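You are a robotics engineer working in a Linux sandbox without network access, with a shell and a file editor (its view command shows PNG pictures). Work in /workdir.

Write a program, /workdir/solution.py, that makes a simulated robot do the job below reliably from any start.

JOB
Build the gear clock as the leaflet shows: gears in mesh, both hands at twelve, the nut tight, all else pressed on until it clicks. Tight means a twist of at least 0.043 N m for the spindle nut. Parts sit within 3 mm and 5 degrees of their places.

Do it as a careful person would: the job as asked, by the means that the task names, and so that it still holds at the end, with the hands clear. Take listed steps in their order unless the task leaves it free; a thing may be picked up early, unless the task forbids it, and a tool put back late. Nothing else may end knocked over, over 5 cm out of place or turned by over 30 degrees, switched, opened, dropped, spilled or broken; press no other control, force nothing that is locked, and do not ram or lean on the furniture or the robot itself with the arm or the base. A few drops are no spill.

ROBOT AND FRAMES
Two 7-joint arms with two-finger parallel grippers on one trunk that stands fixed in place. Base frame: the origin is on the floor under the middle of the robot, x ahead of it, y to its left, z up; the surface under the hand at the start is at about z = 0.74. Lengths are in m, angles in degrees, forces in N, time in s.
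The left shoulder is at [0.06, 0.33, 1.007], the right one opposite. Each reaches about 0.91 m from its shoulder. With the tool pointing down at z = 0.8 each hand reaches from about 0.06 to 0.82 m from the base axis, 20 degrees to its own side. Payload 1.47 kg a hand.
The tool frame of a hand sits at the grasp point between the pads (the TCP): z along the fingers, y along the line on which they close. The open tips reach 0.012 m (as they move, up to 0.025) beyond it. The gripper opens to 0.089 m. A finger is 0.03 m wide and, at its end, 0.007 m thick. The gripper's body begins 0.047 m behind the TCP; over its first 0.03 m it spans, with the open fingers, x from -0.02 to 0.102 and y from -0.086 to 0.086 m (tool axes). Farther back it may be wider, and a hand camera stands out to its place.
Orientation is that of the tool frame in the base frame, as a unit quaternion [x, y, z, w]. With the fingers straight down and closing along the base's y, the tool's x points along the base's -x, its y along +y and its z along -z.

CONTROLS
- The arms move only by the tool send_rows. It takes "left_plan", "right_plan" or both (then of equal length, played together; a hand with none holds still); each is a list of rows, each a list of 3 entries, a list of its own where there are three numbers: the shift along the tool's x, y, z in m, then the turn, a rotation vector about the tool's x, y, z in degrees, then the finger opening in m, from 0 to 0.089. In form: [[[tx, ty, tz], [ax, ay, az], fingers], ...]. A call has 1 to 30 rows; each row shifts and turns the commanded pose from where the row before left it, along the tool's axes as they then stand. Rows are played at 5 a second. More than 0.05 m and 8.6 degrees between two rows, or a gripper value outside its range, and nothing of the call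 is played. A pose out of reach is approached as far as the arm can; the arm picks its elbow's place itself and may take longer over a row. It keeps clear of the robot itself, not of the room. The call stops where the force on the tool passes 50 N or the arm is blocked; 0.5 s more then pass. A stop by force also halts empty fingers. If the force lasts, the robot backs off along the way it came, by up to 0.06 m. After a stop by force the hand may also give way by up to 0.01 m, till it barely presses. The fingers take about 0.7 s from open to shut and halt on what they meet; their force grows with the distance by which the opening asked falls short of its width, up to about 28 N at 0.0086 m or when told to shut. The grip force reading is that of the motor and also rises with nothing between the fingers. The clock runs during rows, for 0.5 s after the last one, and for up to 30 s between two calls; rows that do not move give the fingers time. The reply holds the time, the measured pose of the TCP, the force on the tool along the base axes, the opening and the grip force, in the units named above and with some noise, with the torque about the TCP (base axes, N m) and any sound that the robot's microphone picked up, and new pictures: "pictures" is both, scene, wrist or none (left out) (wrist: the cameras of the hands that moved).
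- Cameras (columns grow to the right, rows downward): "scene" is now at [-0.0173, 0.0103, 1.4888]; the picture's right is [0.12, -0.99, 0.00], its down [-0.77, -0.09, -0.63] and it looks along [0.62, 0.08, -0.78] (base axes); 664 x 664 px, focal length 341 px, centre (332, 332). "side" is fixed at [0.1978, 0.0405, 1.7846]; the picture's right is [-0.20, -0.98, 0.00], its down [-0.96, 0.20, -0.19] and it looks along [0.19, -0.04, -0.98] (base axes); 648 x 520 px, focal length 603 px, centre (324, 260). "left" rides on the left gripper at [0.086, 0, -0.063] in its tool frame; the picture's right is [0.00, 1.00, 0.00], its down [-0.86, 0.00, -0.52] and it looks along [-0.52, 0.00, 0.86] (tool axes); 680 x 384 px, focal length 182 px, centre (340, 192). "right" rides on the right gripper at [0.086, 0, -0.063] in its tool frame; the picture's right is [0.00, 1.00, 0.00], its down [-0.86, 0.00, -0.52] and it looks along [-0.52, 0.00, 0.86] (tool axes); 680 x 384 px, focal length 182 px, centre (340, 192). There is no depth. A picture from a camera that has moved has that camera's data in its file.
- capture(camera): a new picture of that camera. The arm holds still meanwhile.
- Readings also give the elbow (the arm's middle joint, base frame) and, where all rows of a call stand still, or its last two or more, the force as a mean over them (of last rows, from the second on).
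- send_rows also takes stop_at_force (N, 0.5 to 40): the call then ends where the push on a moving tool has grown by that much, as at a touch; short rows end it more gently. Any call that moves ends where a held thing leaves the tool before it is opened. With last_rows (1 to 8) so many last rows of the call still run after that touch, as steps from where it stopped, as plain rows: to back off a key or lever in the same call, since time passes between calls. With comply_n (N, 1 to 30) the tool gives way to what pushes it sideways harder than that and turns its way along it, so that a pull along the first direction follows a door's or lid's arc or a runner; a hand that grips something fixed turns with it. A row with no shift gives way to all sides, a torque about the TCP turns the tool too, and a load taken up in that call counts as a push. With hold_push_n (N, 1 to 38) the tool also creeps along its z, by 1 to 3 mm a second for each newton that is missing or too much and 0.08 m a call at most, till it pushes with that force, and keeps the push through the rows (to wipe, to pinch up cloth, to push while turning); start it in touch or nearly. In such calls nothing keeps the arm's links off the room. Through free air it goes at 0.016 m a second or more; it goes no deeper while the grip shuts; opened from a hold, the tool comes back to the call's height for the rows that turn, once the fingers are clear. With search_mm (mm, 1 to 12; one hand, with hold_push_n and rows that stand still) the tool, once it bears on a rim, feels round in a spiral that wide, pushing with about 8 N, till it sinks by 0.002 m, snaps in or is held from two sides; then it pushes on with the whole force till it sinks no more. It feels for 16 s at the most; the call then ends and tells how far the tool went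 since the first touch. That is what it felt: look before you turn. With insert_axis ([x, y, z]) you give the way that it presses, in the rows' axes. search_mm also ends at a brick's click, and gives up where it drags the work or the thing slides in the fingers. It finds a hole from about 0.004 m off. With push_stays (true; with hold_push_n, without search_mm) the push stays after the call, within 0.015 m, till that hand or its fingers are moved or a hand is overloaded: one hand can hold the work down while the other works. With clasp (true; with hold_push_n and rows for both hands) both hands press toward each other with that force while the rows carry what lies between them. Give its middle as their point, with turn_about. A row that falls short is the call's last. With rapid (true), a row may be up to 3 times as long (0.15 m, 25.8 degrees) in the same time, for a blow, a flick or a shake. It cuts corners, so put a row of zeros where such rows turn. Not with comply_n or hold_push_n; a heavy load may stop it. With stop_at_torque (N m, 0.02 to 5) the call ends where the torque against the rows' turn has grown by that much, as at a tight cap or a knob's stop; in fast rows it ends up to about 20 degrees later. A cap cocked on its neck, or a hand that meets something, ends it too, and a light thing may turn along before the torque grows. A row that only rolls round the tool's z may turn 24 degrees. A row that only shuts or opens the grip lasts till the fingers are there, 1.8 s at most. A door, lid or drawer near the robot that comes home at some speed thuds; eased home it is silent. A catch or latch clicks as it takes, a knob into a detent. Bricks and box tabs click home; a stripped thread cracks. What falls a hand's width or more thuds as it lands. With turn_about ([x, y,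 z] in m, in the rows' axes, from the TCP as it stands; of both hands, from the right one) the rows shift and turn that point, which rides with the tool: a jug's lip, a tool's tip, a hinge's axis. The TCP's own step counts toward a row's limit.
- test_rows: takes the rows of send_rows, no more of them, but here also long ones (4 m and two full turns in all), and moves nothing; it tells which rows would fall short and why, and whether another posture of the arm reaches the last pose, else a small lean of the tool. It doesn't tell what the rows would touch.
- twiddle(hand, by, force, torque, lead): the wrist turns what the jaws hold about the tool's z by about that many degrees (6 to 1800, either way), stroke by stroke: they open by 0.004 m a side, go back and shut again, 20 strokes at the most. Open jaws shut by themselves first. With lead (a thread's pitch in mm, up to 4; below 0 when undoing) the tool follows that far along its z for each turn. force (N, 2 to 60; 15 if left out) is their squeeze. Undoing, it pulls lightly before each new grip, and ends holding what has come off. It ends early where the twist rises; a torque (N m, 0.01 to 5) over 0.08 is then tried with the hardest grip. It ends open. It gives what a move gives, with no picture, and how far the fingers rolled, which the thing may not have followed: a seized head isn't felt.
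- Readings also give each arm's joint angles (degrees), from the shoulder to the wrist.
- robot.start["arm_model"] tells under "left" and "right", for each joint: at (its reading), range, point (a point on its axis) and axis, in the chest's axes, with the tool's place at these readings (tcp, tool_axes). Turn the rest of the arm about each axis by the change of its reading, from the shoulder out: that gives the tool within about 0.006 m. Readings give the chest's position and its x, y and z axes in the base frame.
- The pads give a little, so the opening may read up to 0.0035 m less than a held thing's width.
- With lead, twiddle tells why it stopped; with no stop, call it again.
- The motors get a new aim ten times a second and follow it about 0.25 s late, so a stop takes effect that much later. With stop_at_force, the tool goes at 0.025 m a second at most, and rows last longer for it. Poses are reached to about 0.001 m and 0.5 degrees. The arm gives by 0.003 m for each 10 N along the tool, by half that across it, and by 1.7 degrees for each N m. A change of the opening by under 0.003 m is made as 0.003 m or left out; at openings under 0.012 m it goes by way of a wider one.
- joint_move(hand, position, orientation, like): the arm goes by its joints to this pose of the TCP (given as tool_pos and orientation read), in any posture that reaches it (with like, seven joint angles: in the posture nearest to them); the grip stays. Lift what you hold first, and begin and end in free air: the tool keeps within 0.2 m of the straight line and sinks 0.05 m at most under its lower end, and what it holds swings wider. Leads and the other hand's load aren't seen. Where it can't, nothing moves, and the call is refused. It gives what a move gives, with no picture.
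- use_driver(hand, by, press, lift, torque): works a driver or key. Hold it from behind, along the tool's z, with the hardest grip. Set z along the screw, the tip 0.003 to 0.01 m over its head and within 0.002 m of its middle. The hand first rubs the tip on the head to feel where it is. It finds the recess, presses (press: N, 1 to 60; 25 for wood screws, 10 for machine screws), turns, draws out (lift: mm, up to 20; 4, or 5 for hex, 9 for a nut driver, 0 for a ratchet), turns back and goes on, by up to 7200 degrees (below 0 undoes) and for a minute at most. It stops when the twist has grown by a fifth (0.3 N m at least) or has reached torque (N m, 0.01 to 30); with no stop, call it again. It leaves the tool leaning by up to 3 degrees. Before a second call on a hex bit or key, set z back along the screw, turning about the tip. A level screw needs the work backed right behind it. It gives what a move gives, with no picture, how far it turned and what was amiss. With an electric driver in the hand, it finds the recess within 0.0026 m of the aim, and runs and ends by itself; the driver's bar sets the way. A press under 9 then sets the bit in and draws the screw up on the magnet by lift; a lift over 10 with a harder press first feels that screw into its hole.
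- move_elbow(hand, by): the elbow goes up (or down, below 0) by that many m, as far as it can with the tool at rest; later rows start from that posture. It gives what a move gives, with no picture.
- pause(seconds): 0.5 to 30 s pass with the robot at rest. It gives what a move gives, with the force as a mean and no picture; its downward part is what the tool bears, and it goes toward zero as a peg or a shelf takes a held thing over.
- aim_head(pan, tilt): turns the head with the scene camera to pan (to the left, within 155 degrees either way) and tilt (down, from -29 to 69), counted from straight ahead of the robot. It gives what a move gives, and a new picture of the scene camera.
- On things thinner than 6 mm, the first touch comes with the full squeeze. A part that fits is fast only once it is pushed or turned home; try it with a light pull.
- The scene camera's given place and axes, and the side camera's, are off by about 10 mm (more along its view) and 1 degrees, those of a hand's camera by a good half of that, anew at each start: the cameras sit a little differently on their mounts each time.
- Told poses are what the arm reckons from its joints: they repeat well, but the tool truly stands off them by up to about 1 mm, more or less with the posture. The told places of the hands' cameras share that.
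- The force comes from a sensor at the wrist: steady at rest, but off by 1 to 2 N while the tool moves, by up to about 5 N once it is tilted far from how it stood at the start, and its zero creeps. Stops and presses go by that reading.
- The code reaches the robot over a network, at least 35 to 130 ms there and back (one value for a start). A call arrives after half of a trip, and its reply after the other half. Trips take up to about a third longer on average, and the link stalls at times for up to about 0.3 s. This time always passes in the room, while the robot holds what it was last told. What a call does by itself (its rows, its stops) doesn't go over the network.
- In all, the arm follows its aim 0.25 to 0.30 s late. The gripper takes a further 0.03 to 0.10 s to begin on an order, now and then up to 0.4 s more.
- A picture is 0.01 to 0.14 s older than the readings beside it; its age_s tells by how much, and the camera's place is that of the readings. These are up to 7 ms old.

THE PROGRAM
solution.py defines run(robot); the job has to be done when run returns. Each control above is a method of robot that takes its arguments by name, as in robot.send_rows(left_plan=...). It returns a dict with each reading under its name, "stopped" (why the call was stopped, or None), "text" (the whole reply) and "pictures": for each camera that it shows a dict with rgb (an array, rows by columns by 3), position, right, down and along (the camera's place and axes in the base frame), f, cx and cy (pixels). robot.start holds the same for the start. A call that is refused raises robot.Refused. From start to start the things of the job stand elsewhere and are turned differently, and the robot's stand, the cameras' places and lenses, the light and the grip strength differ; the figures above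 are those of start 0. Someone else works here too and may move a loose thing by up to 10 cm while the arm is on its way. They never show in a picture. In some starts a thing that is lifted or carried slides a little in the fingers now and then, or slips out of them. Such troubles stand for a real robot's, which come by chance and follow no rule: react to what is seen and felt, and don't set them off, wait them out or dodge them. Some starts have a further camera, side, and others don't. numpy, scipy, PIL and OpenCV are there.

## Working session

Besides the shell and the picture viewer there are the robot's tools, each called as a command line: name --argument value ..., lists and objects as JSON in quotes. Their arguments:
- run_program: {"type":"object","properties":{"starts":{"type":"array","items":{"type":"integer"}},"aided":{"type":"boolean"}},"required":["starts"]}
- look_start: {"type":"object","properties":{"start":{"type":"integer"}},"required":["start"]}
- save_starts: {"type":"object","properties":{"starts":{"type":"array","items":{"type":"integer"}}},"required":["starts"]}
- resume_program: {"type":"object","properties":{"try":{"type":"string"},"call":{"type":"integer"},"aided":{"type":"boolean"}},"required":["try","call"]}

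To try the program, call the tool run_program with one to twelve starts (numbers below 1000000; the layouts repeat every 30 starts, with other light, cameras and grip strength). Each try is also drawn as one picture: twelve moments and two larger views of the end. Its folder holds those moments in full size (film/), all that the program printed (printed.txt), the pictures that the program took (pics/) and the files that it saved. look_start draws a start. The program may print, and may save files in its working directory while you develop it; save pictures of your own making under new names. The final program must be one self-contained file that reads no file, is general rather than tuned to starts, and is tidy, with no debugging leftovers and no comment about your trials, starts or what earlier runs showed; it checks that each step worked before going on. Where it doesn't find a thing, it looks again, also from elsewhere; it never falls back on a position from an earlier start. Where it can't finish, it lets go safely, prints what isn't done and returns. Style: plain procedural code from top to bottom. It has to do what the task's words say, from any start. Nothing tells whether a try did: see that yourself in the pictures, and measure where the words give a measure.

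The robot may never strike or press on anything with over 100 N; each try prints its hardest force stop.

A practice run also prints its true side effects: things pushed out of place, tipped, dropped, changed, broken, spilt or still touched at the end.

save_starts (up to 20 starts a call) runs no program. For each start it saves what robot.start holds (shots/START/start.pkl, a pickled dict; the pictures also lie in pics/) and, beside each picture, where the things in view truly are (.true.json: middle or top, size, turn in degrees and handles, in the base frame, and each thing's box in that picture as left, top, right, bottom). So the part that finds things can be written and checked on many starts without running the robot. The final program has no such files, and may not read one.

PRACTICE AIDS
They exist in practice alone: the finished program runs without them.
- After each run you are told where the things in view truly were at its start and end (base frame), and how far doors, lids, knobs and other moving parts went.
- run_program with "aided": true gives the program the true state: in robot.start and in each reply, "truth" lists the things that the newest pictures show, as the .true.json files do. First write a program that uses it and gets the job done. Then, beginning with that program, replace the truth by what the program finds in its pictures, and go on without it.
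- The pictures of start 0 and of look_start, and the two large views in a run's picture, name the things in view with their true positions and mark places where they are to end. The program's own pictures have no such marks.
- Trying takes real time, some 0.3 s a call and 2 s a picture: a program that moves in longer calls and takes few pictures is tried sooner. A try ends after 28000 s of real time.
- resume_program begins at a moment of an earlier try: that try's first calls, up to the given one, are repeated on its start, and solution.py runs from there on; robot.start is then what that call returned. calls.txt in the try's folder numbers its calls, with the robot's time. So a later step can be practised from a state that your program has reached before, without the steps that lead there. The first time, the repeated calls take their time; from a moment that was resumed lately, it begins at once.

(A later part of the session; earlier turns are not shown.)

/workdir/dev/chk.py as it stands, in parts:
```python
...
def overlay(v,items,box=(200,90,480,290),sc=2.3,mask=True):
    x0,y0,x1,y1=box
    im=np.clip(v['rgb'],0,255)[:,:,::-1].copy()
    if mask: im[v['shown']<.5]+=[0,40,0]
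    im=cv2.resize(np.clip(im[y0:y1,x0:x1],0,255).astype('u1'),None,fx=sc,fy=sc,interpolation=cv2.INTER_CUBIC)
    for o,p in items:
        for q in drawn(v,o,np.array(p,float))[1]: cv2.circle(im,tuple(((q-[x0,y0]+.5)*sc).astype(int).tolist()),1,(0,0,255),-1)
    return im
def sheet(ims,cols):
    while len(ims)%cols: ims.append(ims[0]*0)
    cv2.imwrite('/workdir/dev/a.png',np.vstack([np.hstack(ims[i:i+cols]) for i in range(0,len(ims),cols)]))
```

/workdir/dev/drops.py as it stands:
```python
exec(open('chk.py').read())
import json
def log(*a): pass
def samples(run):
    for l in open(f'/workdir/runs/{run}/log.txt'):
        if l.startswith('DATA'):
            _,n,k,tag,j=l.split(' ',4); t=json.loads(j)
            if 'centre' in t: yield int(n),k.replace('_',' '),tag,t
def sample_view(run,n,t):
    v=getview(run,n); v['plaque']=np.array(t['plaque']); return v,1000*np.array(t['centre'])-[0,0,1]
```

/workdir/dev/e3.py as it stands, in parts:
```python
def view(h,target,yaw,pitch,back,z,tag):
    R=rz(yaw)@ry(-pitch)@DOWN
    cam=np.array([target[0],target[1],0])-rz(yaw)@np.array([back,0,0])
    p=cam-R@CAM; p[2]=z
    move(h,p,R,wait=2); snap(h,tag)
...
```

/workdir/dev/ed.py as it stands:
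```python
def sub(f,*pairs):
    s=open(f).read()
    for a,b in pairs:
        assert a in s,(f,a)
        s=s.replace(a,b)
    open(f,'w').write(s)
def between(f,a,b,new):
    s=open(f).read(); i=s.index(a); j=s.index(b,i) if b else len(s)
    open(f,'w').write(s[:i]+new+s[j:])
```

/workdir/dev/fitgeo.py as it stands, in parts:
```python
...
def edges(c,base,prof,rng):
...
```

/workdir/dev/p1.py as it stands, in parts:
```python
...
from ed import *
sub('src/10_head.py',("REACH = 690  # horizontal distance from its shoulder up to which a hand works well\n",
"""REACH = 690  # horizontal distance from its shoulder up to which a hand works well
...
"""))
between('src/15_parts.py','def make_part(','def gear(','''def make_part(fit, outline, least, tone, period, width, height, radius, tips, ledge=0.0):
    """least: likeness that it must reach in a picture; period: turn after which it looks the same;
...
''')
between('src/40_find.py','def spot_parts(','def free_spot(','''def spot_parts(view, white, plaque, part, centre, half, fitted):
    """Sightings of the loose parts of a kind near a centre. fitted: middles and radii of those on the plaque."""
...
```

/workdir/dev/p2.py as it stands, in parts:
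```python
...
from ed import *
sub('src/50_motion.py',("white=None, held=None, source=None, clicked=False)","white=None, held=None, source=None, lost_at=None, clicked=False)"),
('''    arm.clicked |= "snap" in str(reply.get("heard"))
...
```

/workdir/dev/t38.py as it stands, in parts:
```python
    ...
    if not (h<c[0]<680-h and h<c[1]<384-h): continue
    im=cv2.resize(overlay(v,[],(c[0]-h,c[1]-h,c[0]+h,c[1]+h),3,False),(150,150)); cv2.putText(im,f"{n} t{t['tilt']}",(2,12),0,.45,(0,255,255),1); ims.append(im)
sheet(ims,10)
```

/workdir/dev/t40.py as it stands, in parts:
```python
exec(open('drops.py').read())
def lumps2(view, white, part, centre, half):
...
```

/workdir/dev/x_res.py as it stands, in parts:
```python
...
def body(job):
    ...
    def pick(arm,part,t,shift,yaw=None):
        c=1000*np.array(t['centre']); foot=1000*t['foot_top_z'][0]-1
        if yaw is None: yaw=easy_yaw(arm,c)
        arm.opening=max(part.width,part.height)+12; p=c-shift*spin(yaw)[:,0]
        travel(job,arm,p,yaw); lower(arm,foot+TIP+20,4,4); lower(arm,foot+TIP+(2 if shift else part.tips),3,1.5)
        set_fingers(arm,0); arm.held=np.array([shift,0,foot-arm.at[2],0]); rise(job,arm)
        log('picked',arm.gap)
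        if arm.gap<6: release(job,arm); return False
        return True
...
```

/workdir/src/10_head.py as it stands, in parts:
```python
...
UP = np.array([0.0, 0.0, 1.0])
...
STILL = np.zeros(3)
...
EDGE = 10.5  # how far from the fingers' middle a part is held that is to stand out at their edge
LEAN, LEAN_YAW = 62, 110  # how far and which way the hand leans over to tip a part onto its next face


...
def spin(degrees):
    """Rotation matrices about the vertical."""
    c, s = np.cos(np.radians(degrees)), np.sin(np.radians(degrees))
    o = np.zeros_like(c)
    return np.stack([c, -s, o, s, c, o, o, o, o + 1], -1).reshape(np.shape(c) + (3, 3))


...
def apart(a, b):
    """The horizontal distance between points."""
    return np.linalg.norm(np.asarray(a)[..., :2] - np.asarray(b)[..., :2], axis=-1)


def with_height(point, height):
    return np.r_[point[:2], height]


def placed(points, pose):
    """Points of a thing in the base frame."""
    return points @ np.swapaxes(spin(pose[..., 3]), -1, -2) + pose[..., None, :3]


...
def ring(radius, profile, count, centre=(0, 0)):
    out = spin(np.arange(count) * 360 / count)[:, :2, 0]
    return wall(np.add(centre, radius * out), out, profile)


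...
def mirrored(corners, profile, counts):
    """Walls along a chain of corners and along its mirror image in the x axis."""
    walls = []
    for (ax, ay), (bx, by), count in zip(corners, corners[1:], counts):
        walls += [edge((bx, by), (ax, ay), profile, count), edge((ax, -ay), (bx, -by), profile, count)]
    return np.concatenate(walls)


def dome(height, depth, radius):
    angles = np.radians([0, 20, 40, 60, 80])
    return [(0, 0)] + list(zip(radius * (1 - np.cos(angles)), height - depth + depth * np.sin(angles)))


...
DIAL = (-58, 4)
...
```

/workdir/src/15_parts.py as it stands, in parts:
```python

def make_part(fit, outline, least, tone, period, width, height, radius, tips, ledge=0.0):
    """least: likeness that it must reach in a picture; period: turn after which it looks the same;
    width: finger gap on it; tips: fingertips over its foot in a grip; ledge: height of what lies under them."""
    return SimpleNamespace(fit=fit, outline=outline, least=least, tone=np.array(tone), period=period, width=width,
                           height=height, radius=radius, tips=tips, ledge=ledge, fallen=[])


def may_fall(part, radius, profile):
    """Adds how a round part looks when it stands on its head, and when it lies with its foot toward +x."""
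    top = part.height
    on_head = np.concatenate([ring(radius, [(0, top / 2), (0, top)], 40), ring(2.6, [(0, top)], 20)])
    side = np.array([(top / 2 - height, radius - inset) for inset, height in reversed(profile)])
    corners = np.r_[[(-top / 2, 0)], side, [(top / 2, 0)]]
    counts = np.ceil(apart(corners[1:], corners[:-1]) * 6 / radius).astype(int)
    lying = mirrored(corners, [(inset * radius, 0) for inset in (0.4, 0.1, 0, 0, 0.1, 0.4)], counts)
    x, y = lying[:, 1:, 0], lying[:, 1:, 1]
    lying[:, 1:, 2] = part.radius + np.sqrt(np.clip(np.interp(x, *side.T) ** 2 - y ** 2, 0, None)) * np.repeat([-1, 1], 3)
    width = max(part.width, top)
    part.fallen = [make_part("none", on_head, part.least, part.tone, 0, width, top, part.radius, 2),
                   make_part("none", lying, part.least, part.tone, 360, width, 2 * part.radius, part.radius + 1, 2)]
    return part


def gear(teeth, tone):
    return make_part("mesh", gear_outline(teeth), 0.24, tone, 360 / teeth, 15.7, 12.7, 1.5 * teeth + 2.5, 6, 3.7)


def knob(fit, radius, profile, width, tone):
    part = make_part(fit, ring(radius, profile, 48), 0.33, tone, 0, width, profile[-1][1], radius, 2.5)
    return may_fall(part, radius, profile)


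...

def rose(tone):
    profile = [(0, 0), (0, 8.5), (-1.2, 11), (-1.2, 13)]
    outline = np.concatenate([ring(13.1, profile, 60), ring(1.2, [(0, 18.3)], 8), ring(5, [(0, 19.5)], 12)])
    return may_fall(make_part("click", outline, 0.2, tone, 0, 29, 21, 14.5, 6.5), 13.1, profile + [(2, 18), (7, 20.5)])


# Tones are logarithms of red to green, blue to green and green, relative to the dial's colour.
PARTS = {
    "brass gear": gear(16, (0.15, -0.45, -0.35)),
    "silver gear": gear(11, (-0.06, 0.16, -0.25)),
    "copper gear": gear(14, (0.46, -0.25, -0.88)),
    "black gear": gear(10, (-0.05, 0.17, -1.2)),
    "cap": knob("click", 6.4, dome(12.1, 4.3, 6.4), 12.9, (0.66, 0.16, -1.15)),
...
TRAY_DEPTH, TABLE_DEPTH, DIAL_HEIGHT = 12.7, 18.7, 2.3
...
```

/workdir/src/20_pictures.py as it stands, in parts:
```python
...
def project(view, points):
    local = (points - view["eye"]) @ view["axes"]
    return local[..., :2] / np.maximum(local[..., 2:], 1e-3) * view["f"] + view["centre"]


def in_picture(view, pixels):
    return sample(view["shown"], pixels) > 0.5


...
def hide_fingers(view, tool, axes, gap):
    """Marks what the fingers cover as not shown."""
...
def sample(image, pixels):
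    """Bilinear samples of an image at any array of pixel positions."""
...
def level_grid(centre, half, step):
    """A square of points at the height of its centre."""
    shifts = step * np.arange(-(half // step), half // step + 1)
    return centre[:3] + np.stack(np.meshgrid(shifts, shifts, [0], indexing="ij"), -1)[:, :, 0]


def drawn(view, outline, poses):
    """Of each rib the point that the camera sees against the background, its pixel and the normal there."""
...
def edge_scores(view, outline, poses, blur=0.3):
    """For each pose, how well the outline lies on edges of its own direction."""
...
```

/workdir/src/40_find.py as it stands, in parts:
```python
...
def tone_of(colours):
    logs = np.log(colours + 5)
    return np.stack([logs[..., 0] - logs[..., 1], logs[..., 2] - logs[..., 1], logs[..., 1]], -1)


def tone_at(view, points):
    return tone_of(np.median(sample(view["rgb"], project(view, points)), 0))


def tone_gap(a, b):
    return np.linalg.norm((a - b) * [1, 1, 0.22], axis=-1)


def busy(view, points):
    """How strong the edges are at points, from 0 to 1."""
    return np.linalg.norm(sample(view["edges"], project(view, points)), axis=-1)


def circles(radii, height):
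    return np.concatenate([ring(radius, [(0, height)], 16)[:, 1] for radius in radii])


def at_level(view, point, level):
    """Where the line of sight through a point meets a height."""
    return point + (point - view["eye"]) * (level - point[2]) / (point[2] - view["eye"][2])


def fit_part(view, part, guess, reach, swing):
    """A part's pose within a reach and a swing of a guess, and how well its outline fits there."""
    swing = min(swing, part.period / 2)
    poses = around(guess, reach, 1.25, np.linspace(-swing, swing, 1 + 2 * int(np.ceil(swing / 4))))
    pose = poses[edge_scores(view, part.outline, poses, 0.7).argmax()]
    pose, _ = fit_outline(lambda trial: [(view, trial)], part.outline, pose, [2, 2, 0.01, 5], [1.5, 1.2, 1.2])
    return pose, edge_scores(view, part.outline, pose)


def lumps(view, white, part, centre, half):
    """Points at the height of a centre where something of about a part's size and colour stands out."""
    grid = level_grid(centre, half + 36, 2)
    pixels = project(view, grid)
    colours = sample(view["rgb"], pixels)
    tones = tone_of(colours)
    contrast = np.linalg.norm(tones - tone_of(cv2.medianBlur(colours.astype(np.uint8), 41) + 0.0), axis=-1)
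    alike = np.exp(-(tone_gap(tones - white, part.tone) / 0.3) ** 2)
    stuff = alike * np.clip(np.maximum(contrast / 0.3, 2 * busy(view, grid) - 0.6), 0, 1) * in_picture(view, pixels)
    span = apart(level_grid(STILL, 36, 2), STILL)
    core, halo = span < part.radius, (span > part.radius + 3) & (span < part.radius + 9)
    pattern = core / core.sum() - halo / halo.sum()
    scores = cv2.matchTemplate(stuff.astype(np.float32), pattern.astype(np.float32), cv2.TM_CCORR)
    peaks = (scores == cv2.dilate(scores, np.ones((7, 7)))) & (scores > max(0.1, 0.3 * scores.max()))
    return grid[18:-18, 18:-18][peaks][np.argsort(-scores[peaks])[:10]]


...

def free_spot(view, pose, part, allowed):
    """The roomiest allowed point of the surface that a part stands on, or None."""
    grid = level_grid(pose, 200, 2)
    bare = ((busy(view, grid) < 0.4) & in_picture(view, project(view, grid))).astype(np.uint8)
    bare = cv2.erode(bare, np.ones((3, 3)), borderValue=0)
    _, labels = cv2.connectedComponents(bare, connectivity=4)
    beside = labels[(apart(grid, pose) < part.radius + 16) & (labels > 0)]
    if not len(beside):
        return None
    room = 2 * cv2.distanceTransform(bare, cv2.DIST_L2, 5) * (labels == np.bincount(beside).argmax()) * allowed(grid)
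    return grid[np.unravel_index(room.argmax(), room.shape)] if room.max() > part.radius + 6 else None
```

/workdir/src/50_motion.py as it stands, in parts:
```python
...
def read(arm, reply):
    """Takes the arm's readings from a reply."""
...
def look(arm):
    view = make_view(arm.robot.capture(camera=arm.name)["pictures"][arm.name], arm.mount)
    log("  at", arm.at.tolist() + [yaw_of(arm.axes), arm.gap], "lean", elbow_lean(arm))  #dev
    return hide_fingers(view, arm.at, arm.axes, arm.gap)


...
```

```bash
cd /workdir && cat > dev/p3.py <<'E'
import sys; sys.path.insert(0,'dev')
from ed import *
sub('src/10_head.py',("LEAN, LEAN_YAW = 62, 110  # how far and which way the hand leans over to tip a part onto its next face\n",""),
("def dome(height",'''def circles(radii, height):
    return np.concatenate([ring(radius, [(0, height)], 16)[:, 1] for radius in radii])


def dome(height'''))
between('src/15_parts.py','def make_part(','def gear(','''def make_part(fit, outline, least, tone, period, width, height, radius, tips, ledge=0.0):
    """least: likeness that it must reach in a picture; period: turn after which it looks the same;
    width: finger gap on it; tips: fingertips over its foot in a grip; ledge: height of what lies under them."""
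    return SimpleNamespace(fit=fit, outline=outline, least=least, tone=np.array(tone), period=period, width=width,
                           height=height, radius=radius, tips=tips, ledge=ledge, fallen=[], lean=0)


def fallen_as(part, outline, plain, period, height, lean):
    """A part in another posture. plain: points where it shows no edges; lean: tilt that tips it onto its next face."""
    changes = dict(outline=outline, plain=plain, period=period, height=height, lean=lean, tips=2)
    return SimpleNamespace(**{**vars(part), **changes})


def may_fall(part, radius, profile):
    """Adds how a round part looks when it stands on its head, and when it lies with its foot toward +x."""
    top, axis = part.height, part.radius
    on_head = np.concatenate([ring(radius, [(0, top / 2), (0, top)], 40), ring(2.6, [(0, top)], 20)])
    side = np.array([(top / 2 - height, radius - inset) for inset, height in reversed(profile)])
    corners = np.r_[[(-top / 2, 0)], side, [(top / 2, 0)]]
    counts = np.ceil(apart(corners[1:], corners[:-1]) * 6 / radius).astype(int)
    lying = mirrored(corners, [(inset * radius, 0) for inset in (0.4, 0.1, 0, 0, 0.1, 0.4)], counts)
    bulge = np.sqrt(np.clip(np.interp(lying[:, 1:, 0], *side.T) ** 2 - lying[:, 1:, 1] ** 2, 0, None))
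    lying[:, 1:, 2] = axis + bulge * np.repeat([-1, 1], 3)
    flank = np.array([[0.3 * top, radius * np.sin(a), axis + radius * np.cos(a)] for a in np.linspace(-0.8, 0.8, 12)])
    part.fallen = [fallen_as(part, on_head, circles([0.7 * radius], top), 0, top, 72),
                   fallen_as(part, lying, flank, 180, 2 * axis, 62)]
    return part


''')
between('src/40_find.py','def circles(','def fit_part(','''def at_level(view, point, level):
    """Where the line of sight through a point meets a height."""
    return point + (point - view["eye"]) * ((level - point[..., 2]) / (point[..., 2] - view["eye"][2]))[..., None]


''')
between('src/40_find.py','def lumps(','def free_spot(','''def peaks_of(scores, least, count):
    """The indices of the highest local peaks in a map."""
    rows, columns = np.nonzero((scores == cv2.dilate(scores, np.ones((7, 7)))) & (scores > least))
    order = np.argsort(-scores[rows, columns])[:count]
    return rows[order], columns[order]


def lumps(view, part, centre, half):
    """Points at the height of a centre where something of about a part's size and colour stands out."""
    grid = level_grid(centre, half + 36, 2)
    pixels = project(view, grid)
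    colours = sample(view["rgb"], pixels)
    tones = tone_of(colours)
    contrast = np.linalg.norm(tones - tone_of(cv2.medianBlur(colours.astype(np.uint8), 41) + 0.0), axis=-1)
    alike = np.exp(-(tone_gap(tones - view["white"], part.tone) / 0.3) ** 2)
    stuff = alike * np.clip(np.maximum(contrast / 0.3, 2 * busy(view, grid) - 0.6), 0, 1) * in_picture(view, pixels)
    span = apart(level_grid(STILL, 36, 2), STILL)
    core, halo = span < part.radius, (span > part.radius + 3) & (span < part.radius + 9)
    pattern = core / core.sum() - halo / halo.sum()
    scores = cv2.matchTemplate(stuff.astype(np.float32), pattern.astype(np.float32), cv2.TM_CCORR)
    return grid[18:-18, 18:-18][peaks_of(scores, max(0.1, 0.3 * scores.max()), 10)]


def rounds(view, plaque, part, centre, half):
    """Points at the height of a centre where a round outline of a part's size shows, even on ground of its colour."""
    grid = level_grid(centre, half, 2)
    pixels = project(view, grid)
    gap = tone_gap(tone_of(sample(cv2.blur(view["rgb"], (5, 5)), pixels)) - view["white"], part.tone)
    scores = edge_scores(view, part.outline[::2], standing_at(view, plaque, part, grid), 1.2) - 0.6 * gap
    return grid[peaks_of((scores * in_picture(view, pixels)).astype(np.float32), 0.05, 6)]


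def standing_at(view, plaque, part, points):
    """The poses of a part whose middle is seen at points: on the dial, on the plaque or else in a tray."""
    local = (at_level(view, points, plaque[2] + 5) - plaque[:3]) @ spin(plaque[3])
    on_board = (abs(local[..., :2]) < [123, 83]).all(-1)
    ground = plaque[2] + np.where(on_board, DIAL_HEIGHT * (apart(local, DIAL) < 59), -TRAY_DEPTH)
    return np.concatenate([at_level(view, points, ground + part.height / 2)[..., :2],
                           np.stack([ground, 0 * ground], -1)], -1)


def sighting(view, part, guess, reach):
    """A part's best pose near a guess, with a score for how well shape, colour and a clear surround agree with it."""
    pose, score = fit_part(view, part, guess, reach, 180)
    tone = tone_at(view, placed(circles(part.width * np.array([0.15, 0.25, 0.35]), 0.7 * part.height), pose))
    surround, _, _ = drawn(view, ring(part.radius + 4, [(0, 0), (0, 0.8 * part.height)], 48), pose)
    crowded = np.mean(busy(view, placed(surround, pose)) > 0.5)
    if "CANDS" in globals(): CANDS.append((part, pose, score, tone - view["white"], crowded))  #dev
    score -= 0.6 * tone_gap(tone - view["white"], part.tone) + 0.8 * max(0, crowded - 0.25)
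    if part.lean:
        score += 0.4 * (0.38 - busy(view, placed(part.plain, pose)).mean())
    return SimpleNamespace(view=view, part=part, pose=pose, score=score)


def outdone(sight):
    """Tells if a part of another kind fits better where one was sighted."""
    part = sight.part
    return any(sighting(sight.view, other, sight.pose, 1.25).score > sight.score for other in PARTS.values()
               if 0 < tone_gap(other.tone, part.tone) < 0.45 and other.radius > 0.7 * part.radius)


def spot_parts(view, plaque, part, centre, half, fitted, wary):
    """Sightings of the loose parts of a kind near a centre; when wary, also of what might be a fallen one.

    fitted: middles and radii of the parts on the plaque.
    """
    centre = with_height(centre, plaque[2] - TRAY_DEPTH + part.height / 2)
    points = list(lumps(view, part, centre, half))
    if wary and part.fallen:
        points += list(rounds(view, plaque, part, centre, half))
    sights = []
    for point in points:
        if any(apart(at_level(view, middle, point[2]), point) < radius + 3 for middle, radius in fitted):
            continue
        guess = standing_at(view, plaque, part, point)
        sight = max((sighting(view, posture, guess + [0, 0, 0, yaw], 5) for posture, yaw in postures(part, wary)),
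                    key=lambda seen: seen.score)
        if sight.score > (0.05 if wary else part.least) and not outdone(sight):
            sights.append(sight)
            log("   spotted", sight.pose, sight.score, sight.part.lean)  #dev
        elif sight.score > 0.6 * part.least: log("   rejected", sight.pose, sight.score)  #dev
    return sorted(sights, key=lambda seen: -seen.score)


def postures(part, wary):
    """The ways that a part may rest, each with the yaw around which to try it."""
    fallen = [(posture, yaw) for posture in part.fallen for yaw in ((0, 180) if posture.period else (0,))]
    return [(part, 0)] + fallen * wary


def identify(view, plaque, part, point):
    """How a part rests at a point, from a close picture from above. None if it isn't there."""
    guess = standing_at(view, plaque, part, point + part.height / 2 * UP)
    sights = [sighting(view, posture, guess + [0, 0, rise, yaw], 7.5)
              for posture, yaw in postures(part, True) for rise in (-6, 0, 5)]
    sight = max(sights, key=lambda seen: seen.score)
    log("   identify", sight.pose, sight.score, sight.part.lean, np.array([s.score for s in sights]).reshape(-1, 3).max(1))  #dev
    if sight.score < 0.75 * part.least or outdone(sight):
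        return None
    sight.pose[2] = guess[2]
    return sight


''')
sub('src/50_motion.py',("    return hide_fingers(view, arm.at, arm.axes, arm.gap)","    return hide_fingers(dict(view, white=arm.white), arm.at, arm.axes, arm.gap)"))
E
python3 dev/p3.py; cd dev; cat > t39.py <<'E'
exec(open('drops.py').read())
import time
ims=[]; T=[]
for run in sys.argv[1:]:
  for n,k,tag,t in samples(run):
    if tag not in ('over','tipped','tray'): continue
    v,p=sample_view(run,n,t); part=PARTS[k]; L=[]
    def log(*a): L.append(a)
    t0=time.time(); s=identify(v,v['plaque'],part,np.r_[p[:2]+[2.5,-2],t['foot_top_z'][0]*1000]); T.append(time.time()-t0)
    true=0 if t['tilt']<30 else 72 if t['tilt']>120 else 62
    print(n,k,t['tilt'],'NONE' if s is None else '' if s.part.lean==true else 'WRONG',L[0][-1],(L[0][1][:2]-p[:2]).round(1))
    c=project(v,p).astype(int); h=26 if 'rose' not in k else 44
    if s and true and (h<c[0]<680-h and h<c[1]<384-h):
        im=overlay(v,[(s.part.outline,s.pose)],(c[0]-h,c[1]-h,c[0]+h,c[1]+h),75/h,False)[:150,:150].copy(); cv2.putText(im,f"{n} t{t['tilt']}",(2,12),0,.45,(0,255,255),1); ims.append(im)
sheet(ims,9); print(np.mean(T))
E
python3 t39.py 023_start0 | awk '$3!=0 && $4!=0 || NR%4==1 || /rose/'
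```

```text
155 cap 0  [0.63 0.42 0.36 0.44] [0.8 1.1]
172 cap 90  [0.43 0.27 0.45 0.52] [0.1 2.5]
207 cap 85  [0.44 0.24 0.42 0.47] [0.6 0.7]
224 cap 0  [0.56 0.35 0.32 0.32] [0.8 0.5]
298 cap 90  [0.48 0.16 0.53 0.4 ] [0.3 0.7]
339 cap 90  [0.45 0.16 0.52 0.4 ] [0.2 0.8]
350 cap 0  [0.63 0.44 0.42 0.41] [0.9 1.1]
368 cap 90  [0.33 0.13 0.37 0.37] [1.4 0.8]
386 cap 90  [0.36 0.17 0.37 0.31] [0.6 0.5]
404 cap 90  [0.44 0.19 0.5  0.43] [0.9 1.1]
422 cap 0  [0.61 0.48 0.43 0.41] [0.6 1.3]
445 cap 126 WRONG [0.34 0.17 0.33 0.31] [1.  0.8]
463 cap 90  [0.47 0.18 0.51 0.4 ] [0.2 0.6]
477 pearl 0  [0.81 0.55 0.42 0.41] [0.1 0.2]
494 pearl 98  [0.4  0.24 0.44 0.31] [1.1 0.6]
511 pearl 90 WRONG [0.38 0.22 0.35 0.3 ] [2.2 1.8]
535 pearl 96  [0.41 0.19 0.26 0.49] [-0.2  0.4]
546 pearl 0  [0.8  0.51 0.38 0.4 ] [0.2 0.5]
607 pearl 0  [0.79 0.48 0.37 0.39] [0.1 0.5]
643 pearl 90  [0.45 0.28 0.74 0.74] [ 0.4 -0.3]
656 pink rose 0  [0.48 0.4  0.33 0.31] [-0.  -0.4]
673 pink rose 80  [0.12 0.12 0.14 0.16] [ 3.8 -7.5]
690 pink rose 151  [0.26 0.61 0.38 0.37] [3.  3.3]
707 pink rose 167  [0.37 0.63 0.36 0.42] [-1.3 -0.4]
724 pink rose 149  [0.25 0.36 0.3  0.3 ] [-2.5  5.2]
742 pink rose 165  [0.5  0.8  0.42 0.36] [-1.9  0.6]
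760 pink rose 78  [0.01 0.16 0.19 0.16] [ 1.1 -6.9]
778 pink rose 167  [0.32 0.6  0.32 0.35] [ 2.  -1.1]
796 pink rose 161  [0.42 0.68 0.43 0.44] [ 0.1 -3.3]
803 cream rose 0  [0.51 0.44 0.38 0.35] [-0.1 -0.8]
820 cream rose 80  [0.17 0.18 0.12 0.3 ] [-5.6 -5.3]
837 cream rose 149  [0.31 0.57 0.4  0.44] [3.4 3.2]
854 cream rose 167  [0.46 0.74 0.36 0.36] [-1.8 -0.3]
871 cream rose 86  [0.18 0.21 0.23 0.45] [ 0.1 -1.9]
889 cream rose 167  [0.52 0.81 0.49 0.47] [-1.3 -0.9]
907 cream rose 167  [0.5  0.84 0.44 0.47] [-1.6 -1.4]
925 cream rose 90  [0.09 0.08 0.38 0.41] [-2.5 -9.6]
0.47032245993614197
```

View /workdir/dev/a.png

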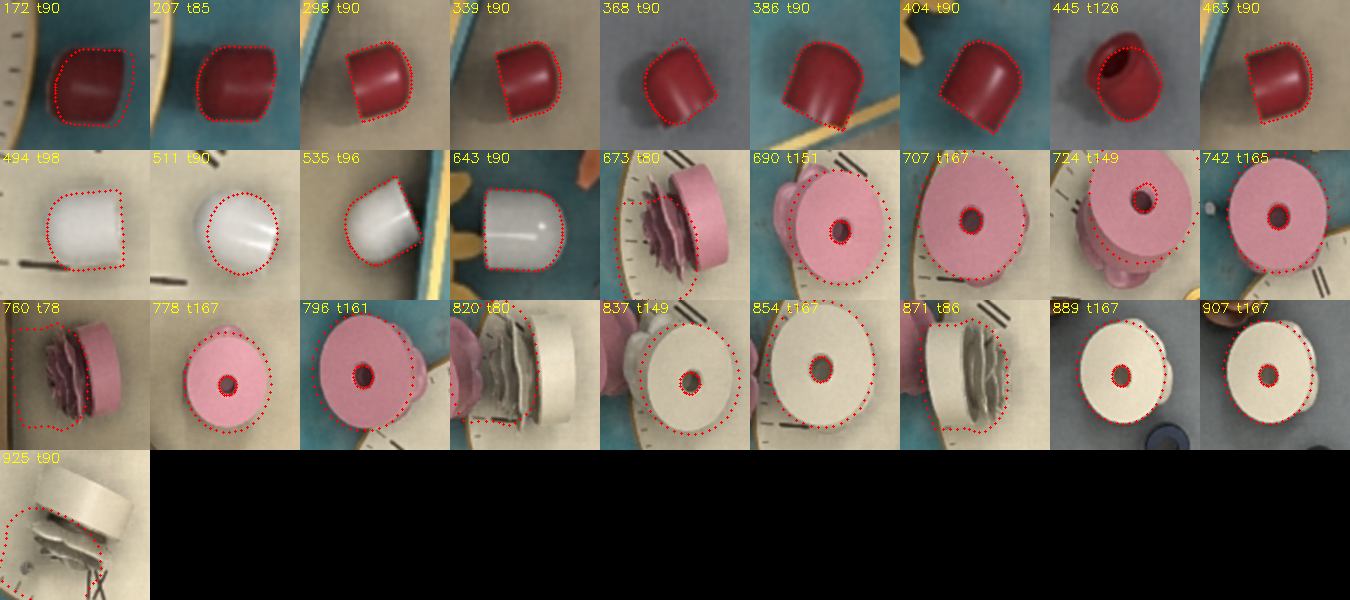

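```bash
cd /workdir && cat > dev/p4.py <<'E'
import sys; sys.path.insert(0,'dev')
from ed import *
between('src/15_parts.py','def fallen_as(','def gear(','''def fallen_as(part, outline, period, height, lean):
    """A part in another posture; lean is the tilt that tips it onto its next face."""
    return SimpleNamespace(**{**vars(part), **dict(outline=outline, period=period, height=height, lean=lean, tips=2)})


def lying(part, side):
    """Outline of a round piece of a part that lies with its foot toward +x. side: its heights and radii."""
    side = np.array([(part.height / 2 - height, radius) for height, radius in reversed(side)])
    corners = np.r_[[(side[0, 0], 0)], side, [(side[-1, 0], 0)]]
    counts = np.ceil(apart(corners[1:], corners[:-1]) * 6 / part.radius).astype(int)
    outline = mirrored(corners, [(inset * part.radius, 0) for inset in (0.4, 0.1, 0, 0, 0.1, 0.4)], counts)
    bulge = np.sqrt(np.clip(np.interp(outline[:, 1:, 0], *side.T) ** 2 - outline[:, 1:, 1] ** 2, 0, None))
    outline[:, 1:, 2] = part.radius + bulge * np.repeat([-1, 1], 3)
    return outline


def may_fall(part, *pieces):
    """Adds how a round part looks when it stands on its head and when it lies."""
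    top = part.height
    on_head = np.concatenate([ring(pieces[0][0][1], [(0, top / 2), (0, top)], 40), ring(2.6, [(0, top)], 20)])
    part.fallen = [fallen_as(part, on_head, 0, top, 72),
                   fallen_as(part, np.concatenate([lying(part, side) for side in pieces]), 180, 2 * part.radius, 62)]
    return part


''')
sub('src/15_parts.py',("    return may_fall(part, radius, profile)","    return may_fall(part, [(height, radius - inset) for inset, height in profile])"),
("ledge=ledge, fallen=[], lean=0)","ledge=ledge, fallen=[], lean=0, petals=False)"))
between('src/15_parts.py','def rose(','# Tones are','''def rose(tone):
    body = ring(13.1, [(0, 0), (0, 8.5), (-1.2, 11), (-1.2, 13)], 60)
    outline = np.concatenate([body, ring(1.2, [(0, 18.3)], 8), ring(5, [(0, 19.5)], 12)])
    part = make_part("click", outline, 0.2, tone, 0, 29, 21, 14.5, 6.5)
    part.petals = True
    return may_fall(part, [(0, 13.1), (8.3, 13.1)], [(11.5, 14), (15, 11), (19, 6)])


''')
sub('src/40_find.py',('''    if part.lean:
        score += 0.4 * (0.38 - busy(view, placed(part.plain, pose)).mean())
''','''    if part.lean:
        score += 0.1 + part.petals * 0.5 * petal_score(view, part, pose)
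'''),('def sighting(','''def petal_score(view, part, pose):
    """How well a picture agrees with a fallen rose, whose foot is plain and whose petals are full of edges."""
    if not part.period:
        return 0.2 - busy(view, placed(circles([9], part.height), pose)).mean()
    foot, petals = (np.array([(x, y, 25) for y in range(-7, 8)]) for x in (6.5, -3))
    return busy(view, placed(petals, pose)).mean() - busy(view, placed(foot, pose)).mean() - 0.3


def sighting('''))
E
python3 dev/p4.py; cd dev;  python3 t39.py 023_start0 | awk '$3!=0 && $4!=0 || NR%4==1 || /rose/'
```

```text
155 cap 0  [0.63 0.56 0.55 0.58] [0.8 1.1]
172 cap 90  [0.43 0.31 0.51 0.56] [1.  1.1]
207 cap 85  [0.44 0.33 0.51 0.56] [0.6 0.7]
224 cap 0  [0.56 0.45 0.45 0.42] [0.8 0.5]
298 cap 90  [0.48 0.32 0.66 0.53] [0.3 0.7]
339 cap 90  [0.45 0.29 0.64 0.52] [0.2 0.8]
350 cap 0  [0.63 0.57 0.57 0.57] [0.9 1.1]
368 cap 90  [0.33 0.26 0.52 0.44] [0.9 0.4]
386 cap 90  [0.36 0.28 0.53 0.46] [0.6 0.5]
404 cap 90  [0.44 0.32 0.62 0.51] [0.9 1.1]
422 cap 0  [0.61 0.58 0.55 0.53] [0.6 1.3]
445 cap 126 WRONG [0.34 0.26 0.43 0.45] [1.  0.6]
463 cap 90  [0.47 0.31 0.64 0.54] [0.2 0.6]
477 pearl 0  [0.81 0.74 0.62 0.62] [0.1 0.2]
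494 pearl 98  [0.4  0.37 0.54 0.46] [1.1 0.6]
511 pearl 90  [0.38 0.39 0.51 0.45] [0.8 2.1]
535 pearl 96  [0.41 0.39 0.46 0.69] [-0.2  0.4]
546 pearl 0  [0.8  0.71 0.61 0.64] [0.2 0.5]
607 pearl 0  [0.79 0.7  0.59 0.65] [0.1 0.5]
643 pearl 90  [0.45 0.4  0.83 0.83] [ 0.4 -0.3]
656 pink rose 0  [0.48 0.38 0.1  0.07] [-0.  -0.4]
673 pink rose 80  [0.12 0.14 0.62 0.29] [0.9 0.9]
690 pink rose 151  [0.26 0.65 0.21 0.06] [3.  3.3]
707 pink rose 167  [0.37 0.67 0.07 0.07] [-1.3 -0.4]
724 pink rose 149  [0.25 0.41 0.09 0.12] [-2.5  5.2]
742 pink rose 165  [0.5  0.83 0.07 0.03] [-1.9  0.6]
760 pink rose 78  [ 0.01  0.19 -0.02  0.57] [2.2 2.3]
778 pink rose 167  [0.32 0.63 0.   0.  ] [ 2.  -1.1]
796 pink rose 161  [0.42 0.72 0.09 0.06] [ 0.1 -3.3]
803 cream rose 0  [0.51 0.42 0.16 0.14] [-0.1 -0.8]
820 cream rose 80  [0.17 0.18 0.57 0.33] [ 3.6 -0.5]
837 cream rose 149  [0.31 0.6  0.18 0.11] [3.4 3.2]
854 cream rose 167  [0.46 0.77 0.11 0.2 ] [-1.8 -0.3]
871 cream rose 86  [0.18 0.23 0.06 0.49] [ 0.2 -2. ]
889 cream rose 167  [0.52 0.84 0.16 0.06] [-1.3 -0.9]
907 cream rose 167  [0.5  0.86 0.16 0.05] [-1.6 -1.4]
925 cream rose 90  [0.09 0.09 0.42 0.5 ] [-2.4 -1.7]
0.5239300827185313
```

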